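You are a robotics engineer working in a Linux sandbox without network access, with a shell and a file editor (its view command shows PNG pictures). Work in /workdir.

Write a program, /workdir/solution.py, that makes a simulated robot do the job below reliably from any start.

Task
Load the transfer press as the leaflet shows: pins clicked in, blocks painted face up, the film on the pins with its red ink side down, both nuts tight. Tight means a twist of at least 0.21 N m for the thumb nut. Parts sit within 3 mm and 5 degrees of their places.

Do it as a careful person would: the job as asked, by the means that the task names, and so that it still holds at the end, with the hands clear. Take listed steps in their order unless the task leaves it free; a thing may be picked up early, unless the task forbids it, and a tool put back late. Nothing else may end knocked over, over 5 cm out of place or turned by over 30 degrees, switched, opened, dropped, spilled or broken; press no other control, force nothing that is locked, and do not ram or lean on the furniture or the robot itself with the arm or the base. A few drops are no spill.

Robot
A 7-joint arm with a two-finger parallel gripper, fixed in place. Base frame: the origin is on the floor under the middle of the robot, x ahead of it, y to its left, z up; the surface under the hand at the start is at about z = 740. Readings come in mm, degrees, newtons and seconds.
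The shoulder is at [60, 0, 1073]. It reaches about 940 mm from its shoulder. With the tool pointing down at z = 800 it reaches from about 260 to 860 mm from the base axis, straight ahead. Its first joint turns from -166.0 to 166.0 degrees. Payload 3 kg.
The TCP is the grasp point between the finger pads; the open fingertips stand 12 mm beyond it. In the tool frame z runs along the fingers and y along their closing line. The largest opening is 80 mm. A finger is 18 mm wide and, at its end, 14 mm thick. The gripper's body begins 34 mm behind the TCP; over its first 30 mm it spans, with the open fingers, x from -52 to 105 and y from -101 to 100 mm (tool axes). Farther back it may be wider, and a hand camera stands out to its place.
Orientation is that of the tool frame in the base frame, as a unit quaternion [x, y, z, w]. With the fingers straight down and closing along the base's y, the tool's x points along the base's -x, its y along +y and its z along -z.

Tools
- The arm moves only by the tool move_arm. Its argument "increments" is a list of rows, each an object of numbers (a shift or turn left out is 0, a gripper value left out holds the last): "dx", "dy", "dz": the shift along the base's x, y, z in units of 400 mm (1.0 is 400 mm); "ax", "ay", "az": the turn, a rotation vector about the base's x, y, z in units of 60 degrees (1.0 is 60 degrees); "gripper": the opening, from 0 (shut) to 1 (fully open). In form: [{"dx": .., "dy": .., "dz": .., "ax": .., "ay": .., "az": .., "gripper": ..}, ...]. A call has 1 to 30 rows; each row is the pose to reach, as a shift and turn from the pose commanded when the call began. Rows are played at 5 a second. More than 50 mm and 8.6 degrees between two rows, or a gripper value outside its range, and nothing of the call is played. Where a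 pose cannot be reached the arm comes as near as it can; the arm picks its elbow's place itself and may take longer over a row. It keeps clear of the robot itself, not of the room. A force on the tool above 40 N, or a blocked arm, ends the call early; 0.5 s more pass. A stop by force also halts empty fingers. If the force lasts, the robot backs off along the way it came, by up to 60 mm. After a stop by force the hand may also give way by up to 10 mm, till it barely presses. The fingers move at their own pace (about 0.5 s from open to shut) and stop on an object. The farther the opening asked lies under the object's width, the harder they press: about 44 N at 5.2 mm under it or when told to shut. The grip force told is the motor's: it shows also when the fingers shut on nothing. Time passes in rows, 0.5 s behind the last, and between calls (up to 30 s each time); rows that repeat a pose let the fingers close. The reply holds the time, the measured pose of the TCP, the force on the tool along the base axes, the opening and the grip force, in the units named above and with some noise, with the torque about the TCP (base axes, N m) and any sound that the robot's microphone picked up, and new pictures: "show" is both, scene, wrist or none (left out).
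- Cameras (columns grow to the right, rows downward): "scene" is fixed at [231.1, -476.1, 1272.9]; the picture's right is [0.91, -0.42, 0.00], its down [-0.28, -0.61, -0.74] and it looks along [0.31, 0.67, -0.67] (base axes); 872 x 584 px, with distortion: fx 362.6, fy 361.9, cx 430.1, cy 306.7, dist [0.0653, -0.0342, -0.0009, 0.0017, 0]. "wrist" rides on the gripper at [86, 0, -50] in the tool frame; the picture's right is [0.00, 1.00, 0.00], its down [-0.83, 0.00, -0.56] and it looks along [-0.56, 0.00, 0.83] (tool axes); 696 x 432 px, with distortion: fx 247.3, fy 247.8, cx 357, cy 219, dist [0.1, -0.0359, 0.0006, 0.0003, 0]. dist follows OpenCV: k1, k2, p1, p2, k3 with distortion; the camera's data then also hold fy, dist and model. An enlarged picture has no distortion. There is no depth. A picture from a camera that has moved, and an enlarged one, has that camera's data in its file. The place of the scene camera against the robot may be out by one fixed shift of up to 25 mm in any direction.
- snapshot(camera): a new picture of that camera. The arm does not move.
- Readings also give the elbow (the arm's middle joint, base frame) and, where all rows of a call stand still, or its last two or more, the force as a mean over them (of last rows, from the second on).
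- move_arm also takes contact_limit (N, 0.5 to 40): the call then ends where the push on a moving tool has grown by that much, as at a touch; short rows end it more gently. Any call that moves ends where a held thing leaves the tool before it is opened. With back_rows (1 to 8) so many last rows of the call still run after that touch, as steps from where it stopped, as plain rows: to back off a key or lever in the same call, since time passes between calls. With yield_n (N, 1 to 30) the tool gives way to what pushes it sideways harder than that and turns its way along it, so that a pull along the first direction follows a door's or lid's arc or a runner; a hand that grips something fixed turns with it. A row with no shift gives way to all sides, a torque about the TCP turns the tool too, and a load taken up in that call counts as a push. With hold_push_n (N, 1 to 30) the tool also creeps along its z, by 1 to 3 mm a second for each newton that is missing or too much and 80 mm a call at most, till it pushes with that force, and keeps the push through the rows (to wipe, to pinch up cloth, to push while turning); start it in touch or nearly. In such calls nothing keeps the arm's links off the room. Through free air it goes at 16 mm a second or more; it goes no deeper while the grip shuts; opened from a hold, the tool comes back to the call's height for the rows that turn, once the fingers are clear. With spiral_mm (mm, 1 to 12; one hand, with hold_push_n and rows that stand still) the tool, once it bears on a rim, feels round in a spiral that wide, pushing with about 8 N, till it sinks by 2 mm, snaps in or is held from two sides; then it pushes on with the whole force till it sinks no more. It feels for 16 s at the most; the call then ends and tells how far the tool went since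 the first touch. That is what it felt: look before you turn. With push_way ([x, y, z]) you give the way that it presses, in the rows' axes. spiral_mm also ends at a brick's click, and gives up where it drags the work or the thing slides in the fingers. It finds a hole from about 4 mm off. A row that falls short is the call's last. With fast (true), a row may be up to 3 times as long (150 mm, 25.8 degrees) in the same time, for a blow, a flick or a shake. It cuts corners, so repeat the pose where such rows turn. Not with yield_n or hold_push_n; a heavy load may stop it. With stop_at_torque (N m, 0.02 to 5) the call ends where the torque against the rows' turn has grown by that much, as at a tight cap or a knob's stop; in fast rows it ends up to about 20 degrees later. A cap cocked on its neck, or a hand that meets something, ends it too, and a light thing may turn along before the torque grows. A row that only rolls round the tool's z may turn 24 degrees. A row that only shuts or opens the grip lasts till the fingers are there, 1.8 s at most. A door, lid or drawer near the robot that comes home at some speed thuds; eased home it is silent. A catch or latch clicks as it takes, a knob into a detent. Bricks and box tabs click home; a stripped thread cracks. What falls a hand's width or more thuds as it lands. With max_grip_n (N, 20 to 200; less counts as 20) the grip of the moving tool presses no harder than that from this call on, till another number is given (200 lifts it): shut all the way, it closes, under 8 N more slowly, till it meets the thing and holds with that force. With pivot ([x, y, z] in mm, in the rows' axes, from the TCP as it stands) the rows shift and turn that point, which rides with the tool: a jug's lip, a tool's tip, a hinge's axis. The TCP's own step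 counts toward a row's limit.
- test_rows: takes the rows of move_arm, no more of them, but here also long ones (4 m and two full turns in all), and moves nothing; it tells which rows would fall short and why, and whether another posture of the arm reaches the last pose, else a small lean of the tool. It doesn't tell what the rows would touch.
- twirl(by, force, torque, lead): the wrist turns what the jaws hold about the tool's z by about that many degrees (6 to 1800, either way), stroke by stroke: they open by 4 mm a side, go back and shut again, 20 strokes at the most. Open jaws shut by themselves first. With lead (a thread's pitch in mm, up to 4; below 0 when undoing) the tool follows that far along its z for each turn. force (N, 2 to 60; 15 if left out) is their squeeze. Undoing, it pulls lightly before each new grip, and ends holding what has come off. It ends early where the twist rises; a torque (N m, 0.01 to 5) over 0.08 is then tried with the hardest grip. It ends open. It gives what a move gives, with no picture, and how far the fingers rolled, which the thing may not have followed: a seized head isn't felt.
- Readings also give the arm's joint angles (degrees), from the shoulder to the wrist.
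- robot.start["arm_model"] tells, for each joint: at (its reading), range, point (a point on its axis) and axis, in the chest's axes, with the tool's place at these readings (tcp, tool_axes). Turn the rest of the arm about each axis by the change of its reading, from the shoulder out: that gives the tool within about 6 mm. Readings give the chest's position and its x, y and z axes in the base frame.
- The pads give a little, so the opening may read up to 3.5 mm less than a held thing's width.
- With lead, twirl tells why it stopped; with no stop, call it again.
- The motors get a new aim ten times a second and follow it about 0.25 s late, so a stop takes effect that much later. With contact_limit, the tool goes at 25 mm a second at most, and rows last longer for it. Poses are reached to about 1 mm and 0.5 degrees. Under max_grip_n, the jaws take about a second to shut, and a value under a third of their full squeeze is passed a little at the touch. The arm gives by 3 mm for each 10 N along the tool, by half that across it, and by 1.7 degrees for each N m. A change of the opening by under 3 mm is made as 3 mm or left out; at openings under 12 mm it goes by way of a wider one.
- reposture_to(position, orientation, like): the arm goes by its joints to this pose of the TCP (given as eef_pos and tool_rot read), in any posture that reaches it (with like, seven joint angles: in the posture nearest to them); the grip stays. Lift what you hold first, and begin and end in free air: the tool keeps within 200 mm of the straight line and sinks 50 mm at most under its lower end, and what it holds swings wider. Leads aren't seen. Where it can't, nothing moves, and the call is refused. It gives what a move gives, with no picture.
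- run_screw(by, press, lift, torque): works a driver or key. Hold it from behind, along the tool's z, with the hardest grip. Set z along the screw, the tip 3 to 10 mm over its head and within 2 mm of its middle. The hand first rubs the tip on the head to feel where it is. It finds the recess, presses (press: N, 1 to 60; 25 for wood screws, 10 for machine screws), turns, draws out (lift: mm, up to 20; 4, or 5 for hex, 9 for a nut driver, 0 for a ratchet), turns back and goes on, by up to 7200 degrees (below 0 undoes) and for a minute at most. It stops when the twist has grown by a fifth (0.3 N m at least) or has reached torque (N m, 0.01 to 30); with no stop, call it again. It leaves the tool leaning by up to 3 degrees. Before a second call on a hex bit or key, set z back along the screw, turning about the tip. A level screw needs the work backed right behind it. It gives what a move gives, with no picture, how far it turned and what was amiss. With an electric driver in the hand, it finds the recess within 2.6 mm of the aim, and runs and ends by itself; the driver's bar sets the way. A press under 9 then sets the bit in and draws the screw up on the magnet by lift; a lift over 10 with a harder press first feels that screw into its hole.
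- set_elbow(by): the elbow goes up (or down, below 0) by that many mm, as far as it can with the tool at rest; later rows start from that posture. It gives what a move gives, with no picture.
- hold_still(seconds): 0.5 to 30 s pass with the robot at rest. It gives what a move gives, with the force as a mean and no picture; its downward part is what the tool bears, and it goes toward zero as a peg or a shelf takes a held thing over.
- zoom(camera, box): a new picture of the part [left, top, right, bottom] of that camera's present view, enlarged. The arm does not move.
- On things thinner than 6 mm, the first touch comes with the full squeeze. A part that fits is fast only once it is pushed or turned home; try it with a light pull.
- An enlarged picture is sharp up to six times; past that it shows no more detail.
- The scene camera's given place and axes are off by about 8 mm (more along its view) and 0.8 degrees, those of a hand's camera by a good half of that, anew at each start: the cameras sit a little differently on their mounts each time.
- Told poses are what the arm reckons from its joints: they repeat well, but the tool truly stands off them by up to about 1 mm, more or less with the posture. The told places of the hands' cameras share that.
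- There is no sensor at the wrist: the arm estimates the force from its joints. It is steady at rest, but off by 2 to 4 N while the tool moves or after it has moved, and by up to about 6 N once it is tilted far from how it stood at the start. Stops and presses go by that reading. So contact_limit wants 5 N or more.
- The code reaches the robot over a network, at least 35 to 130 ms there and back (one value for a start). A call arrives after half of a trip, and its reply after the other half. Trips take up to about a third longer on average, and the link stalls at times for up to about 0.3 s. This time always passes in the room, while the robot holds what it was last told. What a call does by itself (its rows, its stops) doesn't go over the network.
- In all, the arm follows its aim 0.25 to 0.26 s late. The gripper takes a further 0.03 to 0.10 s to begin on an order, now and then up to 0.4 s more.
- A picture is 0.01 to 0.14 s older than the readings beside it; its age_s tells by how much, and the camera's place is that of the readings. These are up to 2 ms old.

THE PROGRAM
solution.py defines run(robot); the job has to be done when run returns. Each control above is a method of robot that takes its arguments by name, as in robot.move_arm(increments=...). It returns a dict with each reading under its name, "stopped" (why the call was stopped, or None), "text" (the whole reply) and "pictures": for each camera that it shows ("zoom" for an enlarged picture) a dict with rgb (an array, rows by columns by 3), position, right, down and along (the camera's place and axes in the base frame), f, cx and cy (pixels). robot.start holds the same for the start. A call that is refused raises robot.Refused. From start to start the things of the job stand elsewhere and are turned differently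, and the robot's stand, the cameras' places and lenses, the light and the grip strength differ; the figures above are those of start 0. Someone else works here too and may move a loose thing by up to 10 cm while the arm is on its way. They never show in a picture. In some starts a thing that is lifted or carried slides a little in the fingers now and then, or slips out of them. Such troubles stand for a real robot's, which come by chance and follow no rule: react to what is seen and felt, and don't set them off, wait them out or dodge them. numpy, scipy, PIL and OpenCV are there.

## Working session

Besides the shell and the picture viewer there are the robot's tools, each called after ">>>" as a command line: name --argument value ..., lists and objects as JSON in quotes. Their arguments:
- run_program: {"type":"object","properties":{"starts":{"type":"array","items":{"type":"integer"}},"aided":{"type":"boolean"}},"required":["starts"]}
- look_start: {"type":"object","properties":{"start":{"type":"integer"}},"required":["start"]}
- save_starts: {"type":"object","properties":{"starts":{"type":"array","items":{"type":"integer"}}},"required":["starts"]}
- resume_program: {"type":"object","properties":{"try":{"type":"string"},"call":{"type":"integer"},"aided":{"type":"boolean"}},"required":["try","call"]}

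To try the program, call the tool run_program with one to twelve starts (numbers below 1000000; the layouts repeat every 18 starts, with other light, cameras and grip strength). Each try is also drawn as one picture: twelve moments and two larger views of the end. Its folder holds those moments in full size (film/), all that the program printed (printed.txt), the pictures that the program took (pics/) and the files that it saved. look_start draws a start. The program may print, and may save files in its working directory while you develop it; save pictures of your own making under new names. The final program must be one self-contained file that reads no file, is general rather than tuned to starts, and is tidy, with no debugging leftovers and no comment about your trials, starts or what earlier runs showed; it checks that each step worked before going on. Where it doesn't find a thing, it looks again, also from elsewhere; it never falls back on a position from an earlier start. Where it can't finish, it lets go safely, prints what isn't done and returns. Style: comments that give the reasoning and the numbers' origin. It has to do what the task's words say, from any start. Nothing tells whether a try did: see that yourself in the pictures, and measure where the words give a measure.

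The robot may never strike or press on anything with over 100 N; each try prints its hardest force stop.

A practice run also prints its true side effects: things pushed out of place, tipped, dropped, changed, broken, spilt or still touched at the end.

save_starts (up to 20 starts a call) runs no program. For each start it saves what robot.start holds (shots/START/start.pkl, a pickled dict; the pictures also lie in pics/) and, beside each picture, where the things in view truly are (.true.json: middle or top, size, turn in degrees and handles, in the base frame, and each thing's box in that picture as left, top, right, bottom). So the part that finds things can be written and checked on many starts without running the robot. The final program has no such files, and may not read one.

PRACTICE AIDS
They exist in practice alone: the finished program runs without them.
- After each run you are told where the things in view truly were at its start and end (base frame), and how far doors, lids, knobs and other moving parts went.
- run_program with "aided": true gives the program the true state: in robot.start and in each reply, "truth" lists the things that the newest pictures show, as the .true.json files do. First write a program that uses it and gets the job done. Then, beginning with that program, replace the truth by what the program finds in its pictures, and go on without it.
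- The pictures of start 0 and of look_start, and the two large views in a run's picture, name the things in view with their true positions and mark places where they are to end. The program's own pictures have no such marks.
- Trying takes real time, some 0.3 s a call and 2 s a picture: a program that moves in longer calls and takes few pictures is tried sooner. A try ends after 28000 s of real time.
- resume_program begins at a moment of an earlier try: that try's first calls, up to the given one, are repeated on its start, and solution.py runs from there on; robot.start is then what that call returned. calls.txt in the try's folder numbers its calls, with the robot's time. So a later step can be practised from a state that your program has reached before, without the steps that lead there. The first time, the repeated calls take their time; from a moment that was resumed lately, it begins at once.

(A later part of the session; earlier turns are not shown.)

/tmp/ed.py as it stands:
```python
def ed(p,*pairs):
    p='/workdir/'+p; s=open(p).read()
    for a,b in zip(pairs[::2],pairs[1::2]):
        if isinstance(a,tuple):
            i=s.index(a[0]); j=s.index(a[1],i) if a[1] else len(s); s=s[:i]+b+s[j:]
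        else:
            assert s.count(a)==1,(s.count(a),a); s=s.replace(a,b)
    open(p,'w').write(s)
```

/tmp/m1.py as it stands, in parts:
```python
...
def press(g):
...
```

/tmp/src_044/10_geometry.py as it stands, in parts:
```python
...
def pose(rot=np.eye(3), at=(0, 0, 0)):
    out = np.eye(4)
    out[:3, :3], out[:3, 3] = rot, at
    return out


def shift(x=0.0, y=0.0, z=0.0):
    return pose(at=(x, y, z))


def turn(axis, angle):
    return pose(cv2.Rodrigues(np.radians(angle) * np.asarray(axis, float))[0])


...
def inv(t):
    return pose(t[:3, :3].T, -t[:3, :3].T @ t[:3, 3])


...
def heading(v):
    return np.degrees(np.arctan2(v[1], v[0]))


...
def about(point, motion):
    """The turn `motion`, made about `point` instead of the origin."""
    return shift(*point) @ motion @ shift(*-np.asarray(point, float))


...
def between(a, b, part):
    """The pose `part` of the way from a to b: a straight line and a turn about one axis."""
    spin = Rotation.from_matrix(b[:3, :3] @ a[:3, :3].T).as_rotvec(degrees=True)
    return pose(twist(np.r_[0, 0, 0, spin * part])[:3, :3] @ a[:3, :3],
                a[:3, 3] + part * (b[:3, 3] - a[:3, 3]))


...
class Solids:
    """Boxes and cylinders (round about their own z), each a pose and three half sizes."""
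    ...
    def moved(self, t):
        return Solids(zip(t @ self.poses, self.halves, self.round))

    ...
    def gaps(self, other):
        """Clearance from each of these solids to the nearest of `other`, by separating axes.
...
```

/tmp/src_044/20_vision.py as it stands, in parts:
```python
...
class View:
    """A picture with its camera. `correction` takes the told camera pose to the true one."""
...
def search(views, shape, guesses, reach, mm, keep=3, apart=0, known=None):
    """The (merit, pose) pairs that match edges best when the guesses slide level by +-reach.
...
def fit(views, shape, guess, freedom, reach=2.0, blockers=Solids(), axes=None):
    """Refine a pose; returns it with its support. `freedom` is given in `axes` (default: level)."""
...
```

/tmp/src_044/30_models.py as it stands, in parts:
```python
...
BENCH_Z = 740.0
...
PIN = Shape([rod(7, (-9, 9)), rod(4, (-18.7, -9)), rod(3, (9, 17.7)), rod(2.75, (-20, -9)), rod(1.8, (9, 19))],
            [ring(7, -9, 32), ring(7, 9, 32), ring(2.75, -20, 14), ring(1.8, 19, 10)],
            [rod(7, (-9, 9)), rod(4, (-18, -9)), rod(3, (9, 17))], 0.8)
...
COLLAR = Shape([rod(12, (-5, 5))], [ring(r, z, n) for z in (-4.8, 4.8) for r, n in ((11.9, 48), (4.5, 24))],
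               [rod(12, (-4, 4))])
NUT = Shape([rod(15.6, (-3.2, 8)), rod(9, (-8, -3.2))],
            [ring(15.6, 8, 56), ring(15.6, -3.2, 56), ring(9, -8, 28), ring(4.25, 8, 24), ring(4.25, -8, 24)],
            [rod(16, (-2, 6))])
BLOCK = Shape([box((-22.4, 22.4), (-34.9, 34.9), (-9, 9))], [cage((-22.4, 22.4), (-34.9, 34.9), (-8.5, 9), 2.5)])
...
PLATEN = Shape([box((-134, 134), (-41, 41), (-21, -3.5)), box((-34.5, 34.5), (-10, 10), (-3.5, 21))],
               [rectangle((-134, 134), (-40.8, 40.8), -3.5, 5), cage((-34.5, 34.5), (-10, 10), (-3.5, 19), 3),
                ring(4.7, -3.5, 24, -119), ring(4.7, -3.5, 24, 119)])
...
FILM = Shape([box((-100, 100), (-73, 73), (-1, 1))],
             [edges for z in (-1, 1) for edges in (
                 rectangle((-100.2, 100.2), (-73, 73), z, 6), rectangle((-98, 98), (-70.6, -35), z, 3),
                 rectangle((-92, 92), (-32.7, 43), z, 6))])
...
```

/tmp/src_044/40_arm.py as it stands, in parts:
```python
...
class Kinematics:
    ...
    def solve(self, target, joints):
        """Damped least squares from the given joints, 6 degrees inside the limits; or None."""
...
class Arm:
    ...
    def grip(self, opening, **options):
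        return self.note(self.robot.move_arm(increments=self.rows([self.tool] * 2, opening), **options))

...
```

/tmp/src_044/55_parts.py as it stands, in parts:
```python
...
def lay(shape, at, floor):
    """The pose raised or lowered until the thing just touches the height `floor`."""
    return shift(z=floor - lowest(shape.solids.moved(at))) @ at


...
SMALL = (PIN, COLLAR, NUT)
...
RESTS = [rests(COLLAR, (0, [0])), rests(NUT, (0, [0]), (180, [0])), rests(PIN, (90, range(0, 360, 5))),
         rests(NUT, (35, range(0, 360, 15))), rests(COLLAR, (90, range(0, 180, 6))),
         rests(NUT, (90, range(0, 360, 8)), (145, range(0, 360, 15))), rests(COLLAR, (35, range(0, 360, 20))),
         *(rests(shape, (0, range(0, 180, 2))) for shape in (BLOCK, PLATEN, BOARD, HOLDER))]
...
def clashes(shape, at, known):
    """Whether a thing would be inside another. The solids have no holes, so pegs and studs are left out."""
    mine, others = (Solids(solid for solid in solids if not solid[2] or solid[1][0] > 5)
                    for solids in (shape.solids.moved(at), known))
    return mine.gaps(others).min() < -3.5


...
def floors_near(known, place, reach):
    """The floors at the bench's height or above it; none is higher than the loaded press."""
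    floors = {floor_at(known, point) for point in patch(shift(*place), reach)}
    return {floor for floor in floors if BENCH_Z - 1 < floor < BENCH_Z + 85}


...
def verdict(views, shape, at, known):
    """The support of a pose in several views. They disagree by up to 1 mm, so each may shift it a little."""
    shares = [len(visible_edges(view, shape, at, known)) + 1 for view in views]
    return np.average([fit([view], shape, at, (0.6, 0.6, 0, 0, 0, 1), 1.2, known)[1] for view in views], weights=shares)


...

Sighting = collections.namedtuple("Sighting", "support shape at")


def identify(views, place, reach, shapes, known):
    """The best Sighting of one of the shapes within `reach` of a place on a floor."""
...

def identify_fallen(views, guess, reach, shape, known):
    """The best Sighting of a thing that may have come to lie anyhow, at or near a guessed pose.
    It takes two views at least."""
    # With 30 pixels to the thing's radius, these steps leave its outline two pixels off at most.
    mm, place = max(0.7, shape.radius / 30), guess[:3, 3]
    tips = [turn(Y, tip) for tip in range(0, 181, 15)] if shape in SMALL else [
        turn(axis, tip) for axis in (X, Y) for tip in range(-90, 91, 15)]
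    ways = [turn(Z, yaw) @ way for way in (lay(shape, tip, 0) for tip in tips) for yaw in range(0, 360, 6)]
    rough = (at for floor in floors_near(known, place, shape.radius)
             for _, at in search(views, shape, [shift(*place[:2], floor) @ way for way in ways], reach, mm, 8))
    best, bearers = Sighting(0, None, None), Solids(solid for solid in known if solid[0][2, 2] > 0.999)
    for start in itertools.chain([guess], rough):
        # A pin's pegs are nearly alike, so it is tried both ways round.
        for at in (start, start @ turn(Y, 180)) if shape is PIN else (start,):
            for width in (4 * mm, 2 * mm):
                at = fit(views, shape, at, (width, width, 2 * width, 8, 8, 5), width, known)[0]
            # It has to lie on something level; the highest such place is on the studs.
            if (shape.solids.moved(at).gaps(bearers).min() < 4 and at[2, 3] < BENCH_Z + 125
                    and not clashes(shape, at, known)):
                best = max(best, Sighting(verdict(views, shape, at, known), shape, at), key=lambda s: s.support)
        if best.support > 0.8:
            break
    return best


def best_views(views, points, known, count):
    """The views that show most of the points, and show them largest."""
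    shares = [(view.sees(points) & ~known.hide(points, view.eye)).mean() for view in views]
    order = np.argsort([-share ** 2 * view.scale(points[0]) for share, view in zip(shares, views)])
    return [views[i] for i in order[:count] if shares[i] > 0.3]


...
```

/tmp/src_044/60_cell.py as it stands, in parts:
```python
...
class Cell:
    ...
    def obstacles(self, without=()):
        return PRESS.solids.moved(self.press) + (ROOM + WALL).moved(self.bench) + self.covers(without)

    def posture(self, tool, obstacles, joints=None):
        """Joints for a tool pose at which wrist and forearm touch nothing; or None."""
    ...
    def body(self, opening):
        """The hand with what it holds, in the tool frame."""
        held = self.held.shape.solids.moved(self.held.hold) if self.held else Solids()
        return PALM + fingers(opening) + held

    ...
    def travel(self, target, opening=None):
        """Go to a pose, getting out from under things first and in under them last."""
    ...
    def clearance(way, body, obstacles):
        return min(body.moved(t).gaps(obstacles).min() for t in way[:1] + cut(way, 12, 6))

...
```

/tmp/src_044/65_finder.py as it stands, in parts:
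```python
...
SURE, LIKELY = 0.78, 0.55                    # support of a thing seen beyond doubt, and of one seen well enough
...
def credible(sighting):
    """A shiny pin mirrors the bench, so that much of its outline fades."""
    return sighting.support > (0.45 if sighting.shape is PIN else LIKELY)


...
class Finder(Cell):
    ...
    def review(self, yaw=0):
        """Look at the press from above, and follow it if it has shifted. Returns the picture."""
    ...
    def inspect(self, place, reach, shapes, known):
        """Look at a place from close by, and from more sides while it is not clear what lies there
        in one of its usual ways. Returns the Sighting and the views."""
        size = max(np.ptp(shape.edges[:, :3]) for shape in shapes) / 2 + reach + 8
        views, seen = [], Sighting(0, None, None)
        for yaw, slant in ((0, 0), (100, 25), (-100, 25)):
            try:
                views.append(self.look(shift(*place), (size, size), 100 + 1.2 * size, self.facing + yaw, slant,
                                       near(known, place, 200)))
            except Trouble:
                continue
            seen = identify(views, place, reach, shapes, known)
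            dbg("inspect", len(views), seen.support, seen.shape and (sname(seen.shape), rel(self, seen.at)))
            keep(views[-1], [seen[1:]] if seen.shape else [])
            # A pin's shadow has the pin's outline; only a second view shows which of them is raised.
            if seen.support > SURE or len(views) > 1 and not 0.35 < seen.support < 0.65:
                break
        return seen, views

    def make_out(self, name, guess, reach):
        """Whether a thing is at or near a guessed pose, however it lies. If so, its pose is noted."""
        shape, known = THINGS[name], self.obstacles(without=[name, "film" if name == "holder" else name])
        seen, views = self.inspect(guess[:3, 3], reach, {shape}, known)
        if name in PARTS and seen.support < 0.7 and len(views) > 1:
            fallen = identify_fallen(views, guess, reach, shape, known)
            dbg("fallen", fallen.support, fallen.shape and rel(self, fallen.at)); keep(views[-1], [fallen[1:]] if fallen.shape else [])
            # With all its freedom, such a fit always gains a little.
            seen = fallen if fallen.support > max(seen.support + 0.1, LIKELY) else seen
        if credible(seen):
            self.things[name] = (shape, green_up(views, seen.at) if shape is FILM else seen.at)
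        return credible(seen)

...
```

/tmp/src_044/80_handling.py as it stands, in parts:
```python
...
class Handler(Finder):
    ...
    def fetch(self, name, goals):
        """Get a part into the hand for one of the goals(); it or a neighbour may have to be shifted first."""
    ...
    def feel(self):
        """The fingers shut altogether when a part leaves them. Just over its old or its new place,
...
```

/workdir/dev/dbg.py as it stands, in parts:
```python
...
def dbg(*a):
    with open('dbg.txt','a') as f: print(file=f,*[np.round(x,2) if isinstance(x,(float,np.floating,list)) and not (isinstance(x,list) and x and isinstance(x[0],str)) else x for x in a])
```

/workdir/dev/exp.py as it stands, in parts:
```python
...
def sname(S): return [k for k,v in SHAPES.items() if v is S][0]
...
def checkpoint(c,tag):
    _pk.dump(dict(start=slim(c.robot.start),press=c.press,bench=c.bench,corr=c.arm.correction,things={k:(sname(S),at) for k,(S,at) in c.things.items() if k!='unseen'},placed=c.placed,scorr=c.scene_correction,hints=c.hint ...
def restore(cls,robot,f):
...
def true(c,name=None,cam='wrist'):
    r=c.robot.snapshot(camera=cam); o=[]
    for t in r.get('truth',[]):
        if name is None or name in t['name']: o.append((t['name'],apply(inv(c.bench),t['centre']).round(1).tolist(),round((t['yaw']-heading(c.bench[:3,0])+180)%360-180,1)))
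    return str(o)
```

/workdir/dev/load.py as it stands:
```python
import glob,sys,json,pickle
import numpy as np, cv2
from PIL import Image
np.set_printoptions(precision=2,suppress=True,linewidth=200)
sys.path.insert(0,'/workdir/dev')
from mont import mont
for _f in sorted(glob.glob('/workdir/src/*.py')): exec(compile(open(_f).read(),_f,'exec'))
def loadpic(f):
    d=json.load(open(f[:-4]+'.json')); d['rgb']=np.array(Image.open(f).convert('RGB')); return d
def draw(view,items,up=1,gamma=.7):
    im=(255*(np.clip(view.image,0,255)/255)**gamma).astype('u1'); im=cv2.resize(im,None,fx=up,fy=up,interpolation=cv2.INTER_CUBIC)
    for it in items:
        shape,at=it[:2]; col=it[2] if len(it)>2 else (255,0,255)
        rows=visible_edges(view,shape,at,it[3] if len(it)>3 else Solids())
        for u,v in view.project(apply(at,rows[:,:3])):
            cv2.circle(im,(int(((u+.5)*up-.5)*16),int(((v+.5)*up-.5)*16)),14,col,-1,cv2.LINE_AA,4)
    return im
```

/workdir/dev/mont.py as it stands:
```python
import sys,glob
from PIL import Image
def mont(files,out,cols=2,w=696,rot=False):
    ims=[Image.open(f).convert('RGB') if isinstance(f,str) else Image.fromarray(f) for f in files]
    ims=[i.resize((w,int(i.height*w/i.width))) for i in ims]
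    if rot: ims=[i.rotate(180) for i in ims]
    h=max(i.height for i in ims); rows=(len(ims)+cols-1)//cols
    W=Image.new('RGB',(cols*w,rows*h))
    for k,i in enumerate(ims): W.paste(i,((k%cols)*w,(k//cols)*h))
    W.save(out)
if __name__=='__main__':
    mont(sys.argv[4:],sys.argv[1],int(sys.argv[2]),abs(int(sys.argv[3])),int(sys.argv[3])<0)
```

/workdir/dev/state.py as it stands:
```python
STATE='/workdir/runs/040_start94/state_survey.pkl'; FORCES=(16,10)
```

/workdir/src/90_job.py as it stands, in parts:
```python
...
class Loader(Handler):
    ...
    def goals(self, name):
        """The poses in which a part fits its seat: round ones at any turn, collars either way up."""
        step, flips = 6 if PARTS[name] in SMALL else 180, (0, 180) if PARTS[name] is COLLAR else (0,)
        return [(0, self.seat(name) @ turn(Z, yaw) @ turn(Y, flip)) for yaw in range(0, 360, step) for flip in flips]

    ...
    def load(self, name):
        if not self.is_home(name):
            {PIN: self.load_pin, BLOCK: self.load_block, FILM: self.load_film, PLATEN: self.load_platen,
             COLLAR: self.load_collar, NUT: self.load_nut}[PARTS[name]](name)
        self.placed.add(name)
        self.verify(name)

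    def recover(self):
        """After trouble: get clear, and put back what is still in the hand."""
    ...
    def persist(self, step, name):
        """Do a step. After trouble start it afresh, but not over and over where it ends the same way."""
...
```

```bash
cd /workdir; cat > /tmp/e.py <<'EOF'
exec(open('/tmp/ed.py').read())
ed('src/55_parts.py',
'''def identify_fallen(views, guess, reach, shape, known):
    """The best Sighting of a thing that may have come to lie anyhow, at or near a guessed pose.
    It takes two views at least."""''',
'''def identify_fallen(views, guesses, reach, shape, known):
    """The best Sighting of a thing that may have come to lie anyhow: about as one of the guesses,
    or within `reach` of the first. It takes two views at least."""''',
'mm, place = max(0.7, shape.radius / 30), guess[:3, 3]','mm, place = max(0.7, shape.radius / 30), guesses[0][:3, 3]',
'itertools.chain([guess], rough)','itertools.chain(guesses, rough)')
ed('src/65_finder.py',
'fallen = identify_fallen(views, guess, reach, shape, known)',
'fallen = identify_fallen(views, [guess, seen.at] if seen.shape else [guess], reach, shape, known)',
'seen = fallen if fallen.support > max(seen.support + 0.1, LIKELY) else seen',
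'seen = fallen if fallen.support > seen.support + 0.1 * credible(seen) else seen')
EOF
python3 /tmp/e.py; cat dev/dbg.py
cat > dev/main_exp.py <<'EOF'
def run(robot):
    global T0; T0=_time.time()
    try: exp(robot)
    except Exception:
        import traceback; dbg(traceback.format_exc()); raise
_if=identify_fallen; NF=[0]
def identify_fallen(views,guesses,reach,shape,known):
    ds=[]
    for v in views:
        d=dict(v.__dict__); d['image']=np.clip(d['image']+.5,0,255).astype('u1'); d['blockers']=list(d['blockers']); d['before']=None; ds.append(d)
    _pk.dump((ds,guesses,reach,sname(shape),list(known)),open('fallen_%d.pkl'%NF[0],'wb')); dbg('   fallen file',NF[0]); NF[0]+=1
    return _if(views,guesses,reach,shape,known)
def exp(robot):
    c=restore(Loader,robot,STATE); name=NAME
    if LOSTAT is not None:
        del c.things[name]; c.hints[name]=[c.press@shift(*LOSTAT)]
    rng=np.random.default_rng(SEED)
    def drop(name):
        plan=c.fetch(name,lambda:c.goals(name))
        for _ in range(50):
            x,y,z=rng.uniform(*XR),rng.uniform(*YR),rng.uniform(*ZR)
            tool=c.press@shift(x,y,z)@inv(c.press@shift(*(inv(c.press)@plan.goal)[:3,3]))@plan.goal@inv(c.held.hold)
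            tool=pose(between(tool,c.taken.grip.tool,rng.uniform(0,.5))[:3,:3],tool[:3,3])
            if c.clearance([tool],c.body(c.arm.width+9),c.obstacles())>5 and c.posture(tool,c.obstacles()) is not None: break
        c.travel(tool); c.arm.grip(c.arm.width+9); c.arm.grip(0); c.robot.hold_still(seconds=2)
        dbg('DROP',name,true(c,name.split()[-1] if 'block' not in name else name.split()[0],'scene'))
        with contextlib.suppress(Lost): c.feel()
        c.recover(); c.review()
    try:
        for k in range(COUNT):
            c.persist(drop,name); dbg('DONE',k,'real %.0f'%(_time.time()-T0)); checkpoint(c,'drop%d'%k)
        c.persist(c.load,name); dbg('DONE',name)
    except Trouble as t: dbg('FAILED',str(t))
EOF
echo "STATE='/workdir/runs/044_start99/state_load_firstpin.pkl'; NAME='second pin'; LOSTAT=(34.6,-15,85.6); SEED=0; COUNT=8; XR=(-75,75); YR=(-35,25); ZR=(75,110)" > dev/state.py; dev/build.sh dev/exp.py dev/aided.py dev/state.py dev/main_exp.py
```

```text
import pickle as _pk, time as _time
np.set_printoptions(precision=2,suppress=True,linewidth=200)
def dbg(*a):
    with open('dbg.txt','a') as f: print(file=f,*[np.round(x,2) if isinstance(x,(float,np.floating,list)) and not (isinstance(x,list) and x and isinstance(x[0],str)) else x for x in a])
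```

>>> resume_program --try "044_start99" --call 367 --aided true

```text
start 99: the program ran to its end; ended at 4593 s after 1653 calls; force stops 0; side effects: none; picture: runs/045_start99/film.png
truly, at the start (base frame, mm): white painting block middle [360.0, 366.0, 749.0], turned -52.0 degrees; yellow painting block middle [439.0, 294.0, 749.0], turned 67.0 degrees; blue painting block middle [281.0, 412.0, 749.0], turned -40.0 degrees; pressure collar middle [195.0, 459.0, 752.0], turned -131.0 degrees; pressure collar middle [103.0, 519.0, 745.0], turned -100.0 degrees; mounted film middle [242.0, 673.0, 823.0], turned -42.0 degrees; press platen middle [626.0, 242.0, 761.0], turned 35.0 degrees; register pin middle [76.0, 560.0, 747.0], turned -60.0 degrees; thumb nut middle [272.0, 750.0, 748.0], turned -2.0 degrees; register pin middle [76.0, 641.0, 747.0], turned 87.0 degrees; thumb nut middle [232.0, 413.0, 748.0], turned -175.0 degrees; fittings board middle [172.0, 568.0, 748.0], turned -45.0 degrees; transfer press middle [427.0, 470.0, 789.0], turned -45.0 degrees; film holder middle [240.0, 671.0, 756.0], turned -42.0 degrees
truly, at the end (base frame, mm): white painting block middle [360.0, 366.0, 749.0], turned -52.0 degrees; yellow painting block middle [439.0, 294.0, 749.0], turned 67.0 degrees; blue painting block middle [281.0, 412.0, 749.0], turned -40.0 degrees; pressure collar middle [195.0, 459.0, 752.0], turned -131.0 degrees; pressure collar middle [446.0, 213.0, 745.0], turned 146.0 degrees; mounted film middle [242.0, 673.0, 823.0], turned -42.0 degrees; press platen middle [626.0, 242.0, 761.0], turned 35.0 degrees; register pin middle [423.0, 536.0, 788.0], turned -132.0 degrees; thumb nut middle [272.0,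 750.0, 748.0], turned -2.0 degrees; register pin middle [437.0, 431.0, 792.0], turned 169.0 degrees; thumb nut middle [232.0, 413.0, 748.0], turned -175.0 degrees; transfer press middle [427.0, 470.0, 789.0], turned -45.0 degrees; brown mailer left inner wall middle [665.0, 137.0, 741.0], turned to -0.0 degrees (shut 90.0, open 0.0); brown mailer left wall top middle [688.0, 115.0, 741.0], turned to -0.0 degrees (shut 90.0, open 0.0); brown mailer left front ear middle [662.0, 29.0, 741.0], turned to -0.0 degrees (shut 90.0, open 0.0); brown mailer left outer wall middle [711.0, 92.0, 741.0], turned to -0.0 degrees (shut 90.0, open 0.0)
truly, parts that move: brown mailer left inner wall turns from 90 (shut) to 0 (open) degrees: -0 at the start, -0 to -0 on the way, -0 at the end; brown mailer left wall top turns from 90 (shut) to 0 (open) degrees: -0 at the start, -0 to -0 on the way, -0 at the end; brown mailer left outer wall turns from 90 (shut) to 0 (open) degrees: -0 at the start, -0 to -0 on the way, -0 at the end; brown mailer left back ear turns from 90 (shut) to 0 (open) degrees: 0 at the start, 0 to 0 on the way, 0 at the end; brown mailer left lid wing turns from 90 (shut) to 0 (open) degrees: 0 at the start, 0 to 0 on the way, 0 at the end; brown mailer left front ear turns from 90 (shut) to 0 (open) degrees: -0 at the start, -0 to -0 on the way, -0 at the end
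Trouble with the second pin: the second pin is nowhere in sight.
Trouble with the second pin: the second pin is nowhere in sight.
Trouble with the second pin: the second pin is nowhere in sight.
Trouble with the second pin: the second pin is nowhere in sight.
Trouble with the second pin: the second pin is nowhere in sight.
```

```bash
cd /workdir; grep -E '^(DROP|LOST|TROUBLE|FAILED|DONE|fallen|pick|   fallen file|novel press)' runs/045_start99/dbg.txt | sed 's/  */ /g' | cut -c1-170 | head -120
```

```text
novel press (0.022, [11.0, -15.0, 46.0])
 fallen file 0
fallen 0.3 [ 28.85 -12.63 56.67 -75.05 0.02 -0.03 -1. ]
 fallen file 1
fallen 0.11 [ 200.81 -156.32 18.68 -45.04 0.02 0.02 -1. ]
TROUBLE second pin the second pin is nowhere in sight
novel press (0.021, [11.0, -15.0, 46.0])
 fallen file 2
fallen 0.31 [31.54 -6.15 47.19 98.16 0.09 -1. -0. ]
TROUBLE second pin the second pin is nowhere in sight
novel press (0.021, [11.0, -14.0, 46.0])
 fallen file 3
fallen 0.58 [ 13. -14.83 49.03 -1.48 -0.99 0.06 -0.16]
pick second pin [ 13. -14.83 49.03 -1.48 -0.99 0.06 -0.16] tool [ 9. -14.56 57.06 -3.76 0.29 -0.02 -0.96] cost 9.67 open 25.0 
 fallen file 4
fallen 0.61 [-125.1 -45.92 48.6 69.7 -0.35 -0.94 -0.03]
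pick second pin [-125.1 -45.92 46.99 -110.47 -0.35 -0.94 0. ] tool [-128.95 -56.23 54.92 69.53 0.32 0.86 -0.41] cost 22.0 open 25.0 
DROP second pin [('register pin', [-50.4, 43.6, 48.0], np.float64(-87.0)), ('register pin', [33.7, -20.8, 52.0], np.float64(-146.0))]
LOST second pin [ 20.54 -18.74 76.33 96.77 -0.02 -0. 1. ]
DONE 0 real 945
novel press (0.021, [32.0, -19.0, 46.0])
 fallen file 5
fallen 0.39 [ 32.97 -3.54 48.75 -111.55 0.01 1. -0.02]
TROUBLE second pin the second pin is nowhere in sight
novel press (0.02, [31.0, -19.0, 46.0])
 fallen file 6
fallen 0.39 [ 31.55 -31.27 46.91 87.63 0.09 1. -0.01]
TROUBLE second pin the second pin is nowhere in sight
novel press (0.02, [31.0, -19.0, 46.0])
 fallen file 7
fallen 0.39 [ 31.74 -31.86 46.52 87.64 -0. -1. 0. ]
TROUBLE second pin the second pin is nowhere in sight
FAILED the second pin is nowhere in sight
```

```bash
cd /workdir; cat > dev/fl.py <<'EOF'
exec(open('/workdir/dev/load.py').read())
def dbg(*a): pass
SH=dict(PIN=PIN,COLLAR=COLLAR,NUT=NUT,BLOCK=BLOCK,PLATEN=PLATEN,FILM=FILM)
def fallen(f):
    ds,guesses,reach,s,known=pickle.load(open(f,'rb')); vs=[]
    for d in ds:
        v=View.__new__(View); v.__dict__=d; v.image=v.image.astype('f4'); v.blockers=Solids(v.blockers); vs.append(v)
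    return vs,guesses,reach,SH[s],Solids(known)
EOF
python3 - <<'EOF'
exec(open('/workdir/dev/fl.py').read())
fs=[]
for k in (0,3,5):
    vs,g,r,S,kn=fallen('/workdir/runs/045_start99/fallen_%d.pkl'%k)
    for i,v in enumerate(vs):
        cv2.imwrite('/tmp/f%d_%d.png'%(k,i),draw(v,[(S,g[-1])])[...,::-1]); fs.append('/tmp/f%d_%d.png'%(k,i))
    print(k,len(vs),len(g))
import subprocess; subprocess.run(['python3','dev/mont.py','/tmp/m.png','3','520']+fs)
EOF
```

```text
0 2 2
3 3 2
5 3 2
```

View /tmp/m.png

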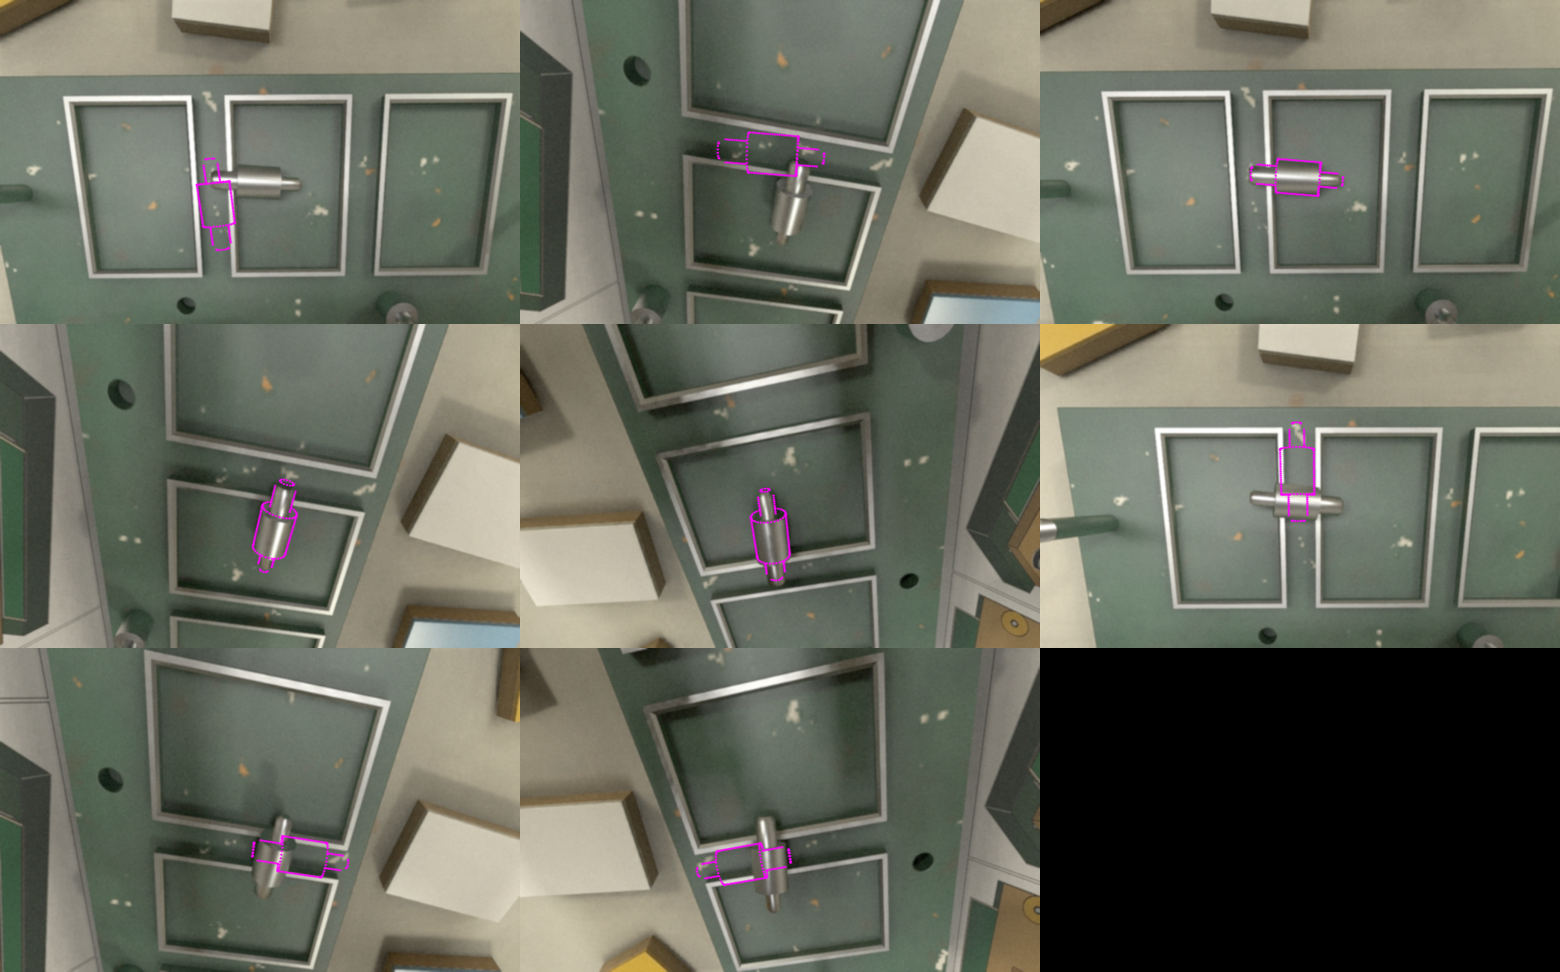

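```bash
cd /workdir; cat > /tmp/t1.py <<'EOF'
exec(open('/workdir/dev/fl.py').read())
import time
P=pickle.load(open('/workdir/runs/044_start99/state_load_firstpin.pkl','rb'))['press']
def rel(at): r=inv(P)@at; return np.r_[r[:3,3],r[:3,2]]
for k in (0,2,5,6):
    vs,g,reach,shape,known=fallen('/workdir/runs/045_start99/fallen_%d.pkl'%k)
    mm, place = max(0.7, shape.radius / 30), g[0][:3, 3]
    tips = [turn(Y, tip) for tip in range(0, 181, 15)]
    ways = [turn(Z, yaw) @ way for way in (lay(shape, tip, 0) for tip in tips) for yaw in range(0, 360, 6)]
    print('==',k,len(vs),floors_near(known,place,shape.radius))
    for kn in (None,known):
      for up in (0,5):
        t=time.time()
        r=search(vs,shape,[shift(*place[:2],780+up)@w for w in ways],reach,mm,3,0,kn if up==0 else None)
        print(kn is not None,up,'%.1fs'%(time.time()-t),*['%.3f %s'%(m,rel(a).round(1)) for m,a in r[:2]])
EOF
python3 /tmp/t1.py
```

```text
== 0 2 {np.float64(780.0)}
False 0 1.6s 0.320 [ 28.9 -13.3  59.    0.   -0.   -1. ] 0.319 [ 28.9 -13.3  59.    0.   -0.   -1. ]
False 5 1.5s 0.324 [ 27.9 -13.3  64.    0.   -0.   -1. ] 0.324 [ 27.9 -13.3  64.    0.    0.   -1. ]
True 0 1.6s 0.367 [ 23.4 -12.8  59.    0.    0.   -1. ] 0.354 [ 19.5 -12.8  59.   -0.    0.   -1. ]
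True 5 1.6s 0.324 [ 27.9 -13.3  64.    0.   -0.   -1. ] 0.324 [ 27.9 -13.3  64.    0.    0.   -1. ]
== 2 2 {np.float64(780.0)}
False 0 1.6s 0.321 [ 16.8 -11.8  60.    0.    0.    1. ] 0.321 [ 16.8 -11.8  60.    0.    0.    1. ]
False 5 1.6s 0.329 [ 28.2 -12.3  64.   -0.   -0.   -1. ] 0.328 [ 25.2 -12.3  64.    0.    0.   -1. ]
True 0 1.6s 0.388 [ 23.2 -12.3  59.    0.    0.   -1. ] 0.362 [ 23.2 -12.3  59.   -0.    0.   -1. ]
True 5 1.6s 0.329 [ 28.2 -12.3  64.   -0.   -0.   -1. ] 0.328 [ 25.2 -12.3  64.    0.    0.   -1. ]
== 5 3 {np.float64(780.0)}
False 0 2.5s 0.349 [ 33.9 -31.9  47.   -0.1   1.    0. ] 0.341 [ 31.9 -31.9  47.    0.1   1.    0. ]
False 5 2.6s 0.287 [ 33.9 -31.9  52.    0.1   1.    0. ] 0.285 [ 33.9 -31.9  52.   -0.1  -1.    0. ]
True 0 2.5s 0.254 [ 32.  -19.   51.4  -0.9  -0.   -0.5] 0.249 [ 37.4 -19.5  58.7  -0.5   0.1   0.9]
True 5 2.4s 0.287 [ 33.9 -31.9  52.    0.1   1.    0. ] 0.285 [ 33.9 -31.9  52.   -0.1  -1.    0. ]
== 6 3 {np.float64(780.0)}
False 0 2.8s 0.356 [ 31.1 -31.4  47.    0.1   1.    0. ] 0.350 [ 33.5 -31.9  47.   -0.1   1.    0. ]
False 5 3.2s 0.293 [ 33.5 -31.9  52.    0.1   1.    0. ] 0.288 [31.6  4.7 52.   0.1 -1.   0. ]
True 0 2.7s 0.363 [ 37.5 -21.   60.    0.    0.    1. ] 0.355 [ 38.  -21.5  60.    0.    0.    1. ]
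True 5 2.4s 0.293 [ 33.5 -31.9  52.    0.1   1.    0. ] 0.288 [31.6  4.7 52.   0.1 -1.   0. ]
```

```bash
cd /workdir; cat > /tmp/t1.py <<'EOF'
exec(open('/workdir/dev/fl.py').read())
import time
P=pickle.load(open('/workdir/runs/044_start99/state_load_firstpin.pkl','rb'))['press']
def rel(at): r=inv(P)@at; return np.r_[r[:3,3],r[:3,2]]
for k in (0,2,5,6):
    vs,g,reach,shape,known=fallen('/workdir/runs/045_start99/fallen_%d.pkl'%k)
    mm, place = max(0.7, shape.radius / 30), g[0][:3, 3]
    print('==',k,len(vs))
    out=[]
    t=time.time()
    for tip in range(60,121,15):
        ways = [turn(Z, yaw) @ lay(shape, turn(Y,tip), 0) for yaw in range(0, 360, 6)]
        for m,start in search(vs,shape,[shift(*place[:2],780)@w for w in ways],reach,mm,2,0,known):
          for at in (start, start @ turn(Y, 180)):
            for width in (4 * mm, 2 * mm):
                at = fit(vs, shape, at, (width, width, 2 * width, 8, 8, 5), width, known)[0]
            out.append((verdict(vs,shape,at,known),tip,m,rel(start).round(1),rel(at).round(2)))
    print('%.1fs'%(time.time()-t))
    for o in sorted(out,key=lambda o:-o[0])[:5]: print('%.2f %d %.3f'%o[:3],*o[3:])
EOF
python3 /tmp/t1.py
```

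```text
== 0 2
7.9s
0.63 105 0.254 [ 14.  -15.3  49.1  -1.    0.1  -0.3] [ 12.97 -14.74  49.03  -0.98   0.06  -0.16]
0.63 105 0.242 [ 12.5 -14.8  49.1  -1.   -0.   -0.3] [ 12.97 -14.74  48.96  -0.98   0.06  -0.16]
0.47 105 0.254 [ 14.  -15.3  49.1  -1.    0.1  -0.3] [ 13.76 -14.79  50.29   0.98  -0.07   0.17]
0.36 60 0.245 [ 18.5 -14.8  52.8   0.9  -0.1   0.5] [ 18.18 -15.08  51.7   -0.9    0.07  -0.44]
0.36 75 0.271 [ 15.  -14.3  49.1   0.9  -0.3   0.3] [ 14.91 -14.83  47.55  -0.93   0.13  -0.35]
== 2 2
6.4s
0.66 90 0.250 [ 11.8 -14.7  47.   -1.    0.1   0. ] [ 12.84 -14.67  49.23  -0.99   0.07  -0.15]
0.66 105 0.245 [ 13.8 -15.7  49.1  -1.   -0.   -0.3] [ 13.1  -14.68  49.5   -0.98   0.06  -0.17]
0.66 105 0.256 [ 13.8 -14.7  49.1  -1.    0.1  -0.3] [ 12.86 -14.67  49.11  -0.99   0.07  -0.16]
0.66 75 0.274 [ 14.3 -15.2  49.1   1.   -0.1   0.3] [ 12.87 -14.67  49.14  -0.98   0.07  -0.16]
0.53 120 0.290 [ 13.8 -14.7  51.4  -0.9   0.1  -0.5] [ 13.49 -14.69  50.88  -0.93   0.06  -0.37]
== 5 3
9.1s
0.62 105 0.229 [ 34.9 -21.   49.1  -1.    0.2  -0.3] [ 34.35 -20.2   52.94   0.98  -0.1    0.19]
0.50 105 0.228 [ 33.9 -19.   49.1  -1.    0.1  -0.3] [ 34.35 -20.14  52.91  -0.98   0.11  -0.19]
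0.49 75 0.224 [ 35.4 -19.5  49.1   1.   -0.1   0.3] [ 34.35 -20.16  52.89  -0.98   0.11  -0.19]
0.48 105 0.229 [ 34.9 -21.   49.1  -1.    0.2  -0.3] [ 34.37 -20.26  52.74  -0.97   0.12  -0.18]
0.45 60 0.200 [ 33.9 -20.   52.8   0.9  -0.1   0.5] [ 34.06 -20.26  52.71   0.93  -0.06   0.37]
== 6 3
11.2s
0.48 105 0.233 [ 33.5 -21.   49.1  -1.    0.2  -0.3] [ 34.08 -20.44  49.96   0.94  -0.08   0.32]
0.42 120 0.215 [ 34.  -19.6  51.4  -0.9   0.   -0.5] [ 33.58 -20.22  51.3    0.91  -0.06   0.41]
0.42 105 0.238 [ 33.5 -19.1  49.1  -1.    0.1  -0.3] [ 33.49 -19.95  52.57  -0.98   0.1   -0.16]
0.41 90 0.263 [ 31.6 -32.9  47.    0.1   1.    0. ] [ 31.63 -31.79  46.95  -0.    -1.     0.  ]
0.39 105 0.238 [ 33.5 -19.1  49.1  -1.    0.1  -0.3] [ 34.1  -19.56  53.01   0.99   0.     0.16]
```

```bash
cd /workdir; cat > /tmp/e.py <<'EOF'
exec(open('/tmp/ed.py').read())
ed('src/55_parts.py',
('    ways = [turn(Z, yaw) @ way for way in (lay(shape, tip, 0)','def best_views'),
'''    bearers = Solids(solid for solid in known if solid[0][2, 2] > 0.999)

    def starts():
        yield from guesses
        for floor in floors_near(known, place, shape.radius):
            ways = [[shift(*place[:2], floor) @ turn(Z, yaw) @ way for yaw in range(0, 360, 6)]
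                    for way in (lay(shape, tip, 0) for tip in tips)]
            # The pockets' rims mimic a small part's outline, so for these only the bare floor counts.
            for group, masks, count in [(sum(ways, []), None, 6)] + [(way, known, 1) for way in ways if shape in SMALL]:
                yield from (at for _, at in search(views, shape, group, reach, mm, count, 0, masks))
        # The fit may have caught on a side's highlight or a shadow, so the best one is shaken.
        for rise, tip in itertools.product((3, -3), (10, -10)) if best.support > 0.3 else ():
            yield shift(z=rise) @ best.at @ turn(np.linalg.solve(best.at[:3, :3], turn(Z, heading(best.at[:3, 2]))[:3, 1]), tip)

    best = Sighting(0, None, None)
    for start in starts():
        # A pin's pegs are nearly alike, so it is tried both ways round.
        for at in (start, start @ turn(Y, 180)) if shape is PIN else (start,):
            for width in (4 * mm, 2 * mm):
                at = fit(views, shape, at, (width, width, 2 * width, 8, 8, 5), width, known)[0]
            # It has to lie on something level; the highest such place is on the studs.
            if (shape.solids.moved(at).gaps(bearers).min() < 4 and at[2, 3] < BENCH_Z + 125
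                    and not clashes(shape, at, known)):
                best = max(best, Sighting(verdict(views, shape, at, known), shape, at), key=lambda s: s.support)
        if best.support > 0.8:
            break
    return best


''')
ed('src/55_parts.py',
"yield shift(z=rise) @ best.at @ turn(np.linalg.solve(best.at[:3, :3], turn(Z, heading(best.at[:3, 2]))[:3, 1]), tip)",
"yield shift(z=rise) @ about(best.at[:3, 3], turn(turn(Z, heading(best.at[:3, 2]))[:3, 1], tip)) @ best.at")
EOF
python3 /tmp/e.py; grep -n -A38 '^def identify_fallen' src/55_parts.py | tail -12; cat > /tmp/t1.py <<'EOF'
exec(open('/workdir/dev/fl.py').read())
import time
P=pickle.load(open('/workdir/runs/044_start99/state_load_firstpin.pkl','rb'))['press']
def rel(at): r=inv(P)@at; return np.r_[r[:3,3],r[:3,2]]
for f in sorted(glob.glob(sys.argv[1])):
    a=fallen(f); t=time.time(); s=identify_fallen(*a)
    print(f[-12:],len(a[0]),'%.1fs %.2f'%(time.time()-t,s.support),s.shape and rel(s.at))
EOF
python3 /tmp/t1.py 'runs/045_start99/fallen*'
```

```text
144-            # It has to lie on something level; the highest such place is on the studs.
145-            if (shape.solids.moved(at).gaps(bearers).min() < 4 and at[2, 3] < BENCH_Z + 125
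146-                    and not clashes(shape, at, known)):
147-                best = max(best, Sighting(verdict(views, shape, at, known), shape, at), key=lambda s: s.support)
148-        if best.support > 0.8:
149-            break
150-    return best
151-
152-
153-def best_views(views, points, known, count):
154-    """The views that show most of the points, and show them largest."""
155-    shares = [(view.sees(points) & ~known.hide(points, view.eye)).mean() for view in views]
fallen_0.pkl 2 19.5s 0.63 [ 12.97 -14.74  49.03  -0.98   0.06  -0.16]
fallen_1.pkl 2 13.4s 0.25 [ 203.87 -162.19   19.95    0.03   -0.13    0.99]
fallen_2.pkl 2 19.6s 0.66 [ 12.86 -14.67  49.09  -0.98   0.07  -0.16]
fallen_3.pkl 3 27.5s 0.58 [ 12.98 -14.83  49.04  -0.99   0.06  -0.16]
fallen_4.pkl 2 27.4s 0.61 [-125.1   -45.92   48.6    -0.35   -0.94   -0.03]
fallen_5.pkl 3 28.0s 0.63 [ 34.33 -20.2   52.98   0.98  -0.1    0.18]
fallen_6.pkl 3 26.9s 0.63 [ 34.14 -19.97  53.22   0.98  -0.1    0.19]
fallen_7.pkl 3 27.2s 0.59 [ 34.39 -20.24  52.96   0.98  -0.09   0.2 ]
```

```bash
cd /workdir; cat > /tmp/e.py <<'EOF'
exec(open('/tmp/ed.py').read())
ed('src/55_parts.py',
('def identify_fallen','def best_views'),
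'''def fit_freely(views, shape, start, mm, known):
    """The Sighting that a fit in all six ways comes to, if the thing could rest so."""
    best, bearers = NOTHING, Solids(solid for solid in known if solid[0][2, 2] > 0.999)
    # A pin's pegs are nearly alike, so it is tried both ways round.
    for at in (start, start @ turn(Y, 180)) if shape is PIN else (start,):
        for width in (4 * mm, 2 * mm):
            at = fit(views, shape, at, (width, width, 2 * width, 8, 8, 5), width, known)[0]
        # It has to lie on something level; the highest such place is on the studs.
        if shape.solids.moved(at).gaps(bearers).min() < 4 and at[2, 3] < BENCH_Z + 125 and not clashes(shape, at, known):
            best = better(best, Sighting(verdict(views, shape, at, known), shape, at))
    return best


def identify_fallen(views, guesses, reach, shape, known):
    """The best Sighting of a thing that may have come to lie anyhow: about as one of the guesses,
    or within `reach` of the first. It takes two views at least."""
    # With 30 pixels to the thing's radius, these steps leave its outline two pixels off at most.
    mm, place = max(0.7, shape.radius / 30), guesses[0][:3, 3]
    tips = [turn(Y, tip) for tip in range(0, 181, 15)] if shape in SMALL else [
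        turn(axis, tip) for axis in (X, Y) for tip in range(-90, 91, 15)]
    searches = []
    for floor in floors_near(known, place, shape.radius):
        ways = [[shift(*place[:2], floor) @ turn(Z, yaw) @ way for yaw in range(0, 360, 6)]
                for way in (lay(shape, tip, 0) for tip in tips)]
        # The pockets' rims mimic a small part's outline, so each tilt is sought on the bare floor too.
        searches += [(sum(ways, []), 6, None)] + [(tilted, 1, known) for tilted in ways if shape in SMALL]
    rough = (at for ways, count, masks in searches for _, at in search(views, shape, ways, reach, mm, count, 0, masks))
    best = NOTHING
    for start in itertools.chain(guesses, rough):
        best = better(best, fit_freely(views, shape, start, mm, known))
        if best.support > 0.8:
            return best
    # The fit may have caught on a highlight or a shadow, so the best one is shaken.
    for rise, tip in itertools.product((3, -3), (10, -10)) if best.support > 0.3 else ():
        nod = about(best.at[:3, 3], turn(turn(Z, heading(best.at[:3, 2]))[:3, 1], tip))
        best = better(best, fit_freely(views, shape, shift(z=rise) @ nod @ best.at, mm, known))
    return best


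''',
'''Sighting = collections.namedtuple("Sighting", "support shape at")
''','''Sighting = collections.namedtuple("Sighting", "support shape at")
NOTHING = Sighting(0, None, None)
better = functools.partial(max, key=lambda sighting: sighting.support)
''',
'''    best = Sighting(0, None, None)
    for shape, ways in RESTS:''','''    best = NOTHING
    for shape, ways in RESTS:''')
ed('src/65_finder.py','views, seen = [], Sighting(0, None, None)','views, seen = [], NOTHING')
EOF
python3 /tmp/e.py; python3 /tmp/t1.py 'runs/045_start99/fallen_[06]*'; cat dev/why.py; sed -n 1,30p dev/p.py
```

```text
fallen_0.pkl 2 19.6s 0.63 [ 12.97 -14.74  49.03  -0.98   0.06  -0.16]
fallen_6.pkl 3 30.8s 0.63 [ 34.14 -19.97  53.22   0.98  -0.1    0.19]
__name__='x'; exec(open('dev/p.py').read())
import collections as C
def why(c,tool,opening,obst):
    K=c.arm.kinematics
    if tool[2,2]>-.1: return 'up'
    if not K.may_reach(tool): return 'far'
    hand=fingers(opening)+PALM; wanted=np.r_[[1,1,2]*2,[2]*len(PALM.round)]
    for rise in (0,3,15,30):
        g=hand.moved(shift(z=rise)@tool).gaps(obst)-wanted
        if g.min()<0: return 'hit%d'%g.argmin()
    J=K.natural(tool)
    if J is None: return 'ik'
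    if c.posture(tool,obst) is None: return 'links'
    if c.posture(shift(z=45)@tool,obst,J) is None: return 'ik45'
    return 'ok'
def upto(s,name):
    c=cell(s)
    for n in PARTS:
        if n==name: break
        G=goals_of(c,n); c.things[n]=(PARTS[n],G[0][1] if n!='film' else c.press@shift(0,-16,59)); c.placed.add(n)
    return c
def full(n): return [k for k in PARTS if short(k)==n][0]
def foot(im,T,solids,col):
    for t,h,r in solids.moved(T):
        pts=apply(t,[(i*h[0],j*h[1],k*h[2]) for i in(-1,1) for j in(-1,1) for k in(-1,1)]) if not r else apply(t,[(h[0]*np.cos(a),h[0]*np.sin(a),k*h[2]) for a in np.arange(0,6.28,.3) for k in(-1,1)])
        cv2.polylines(im,[cv2.convexHull(np.int32(pts[:,:2]*(1,-1)*1.2*16+175*16))],True,col,1,cv2.LINE_AA,4)
def top(c,n,extra=None):
    im=np.full((350,350,3),255,'u1'); p=apply(inv(c.press),c.things[n][1][:3,3]); T=shift(*-p)@inv(c.press)
    foot(im,T,(PRESS.solids+ROOM).moved(c.press),(0,150,0))
    for k,(S,at) in c.things.items(): foot(im,T,S.solids.moved(at),(255,0,0) if k==n else (0,0,0))
    if extra is not None: foot(im,T,extra,(0,0,255))
    return im
if sys.argv[1:]:
  ims=[]
  for a in sys.argv[1:]:
    s,n=a.split(':'); n=full(n); c=upto(int(s),n); S,at=c.things[n]; O=c.obstacles(without=[n]); G=goals_of(c,n)
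    grips=grips_for(S,at)+(list(rough_grips(S,at)) if S in SMALL else []); W=[why(c,g.tool,g.opening,O+S.solids.moved(at)) for g in grips]
    print(a,rel(c,at).round(1),'base',at[:2,3].round(),'press',c.press[:2,3].round(),round(c.facing),dict(C.Counter(W)))
    ok=[g for g,w in zip(grips,W) if w=='ok']; kinds={kind_of(g):g for g in ok}
    print('   ok suits',len(ok),len(kinds),dict(C.Counter(why(c,goal@inv(g.hold),g.width+RELEASE,O) for g in list(kinds.values())[:6] for _,goal in G)))
    im=top(c,n); cv2.putText(im,a,(5,20),0,.6,(0,0,0)); ims.append(im)
  while len(ims)%4: ims.append(ims[0]*0)
  Image.fromarray(np.vstack([np.hstack(ims[i:i+4]) for i in range(0,len(ims),4)])).save('/tmp/top.png')
exec(open('dev/load.py').read()); exec(open('dev/data.py').read()); exec(open('dev/exp.py').read())
import time
cv2.setNumThreads(1)
def dbg(*a): pass
class R: pass
def cell(s):
    r=R(); r.start=start_of(s); c=Loader(r); c.press,th=pickle.load(open(f'dev/things{s}.pkl','rb')); c.bench=c.press
    c.things={k:(SHAPES[S],at) for k,(S,at) in th.items()}
    return c
def desc(c,t):
    r=inv(c.press)@t; return '%d/%d'%(heading(-r[:3,0]),np.degrees(np.arcsin(r[2,0])))
def short(n): return n.replace('first ','1').replace('second ','2').replace(' block','')
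def goals_of(c,n):
    if PARTS[n] is FILM:
        hinge = c.press @ shift(0, PIN_HOLES[0][1], BLOCK_TOP + 8)
        return [(angle, hinge @ turn(X, -angle) @ shift(y=-FILM_HOLE_Y)) for angle in (18, 24, 30, 36)]
    return c.goals(n)
if __name__=='__main__':
  for s in map(int,sys.argv[1:]):
    c=cell(s); out=[]; t0=time.time()
    for n in PARTS:
        G=goals_of(c,n); o=''
        if n=='film':
            for m,(S,at) in list(c.things.items()):
                if S in SMALL and S.solids.moved(at).gaps(UNDER_TAB.moved(c.press)).min()<0:
                    _,p,f=c.next_move(m,c.parks(m)); o+='[%s %s]'%(short(m),p and '%d%s'%(p.cost,f)); c.things[m]=(S,p.goal)
        for k in range(5):
            m,p,final=c.next_move(n,G)
            tw=n.replace('first','second')
            if not p and k==0 and tw!=n: c.things[n],c.things[tw]=c.things[tw],c.things[n]; o+='swap>'; continue
```

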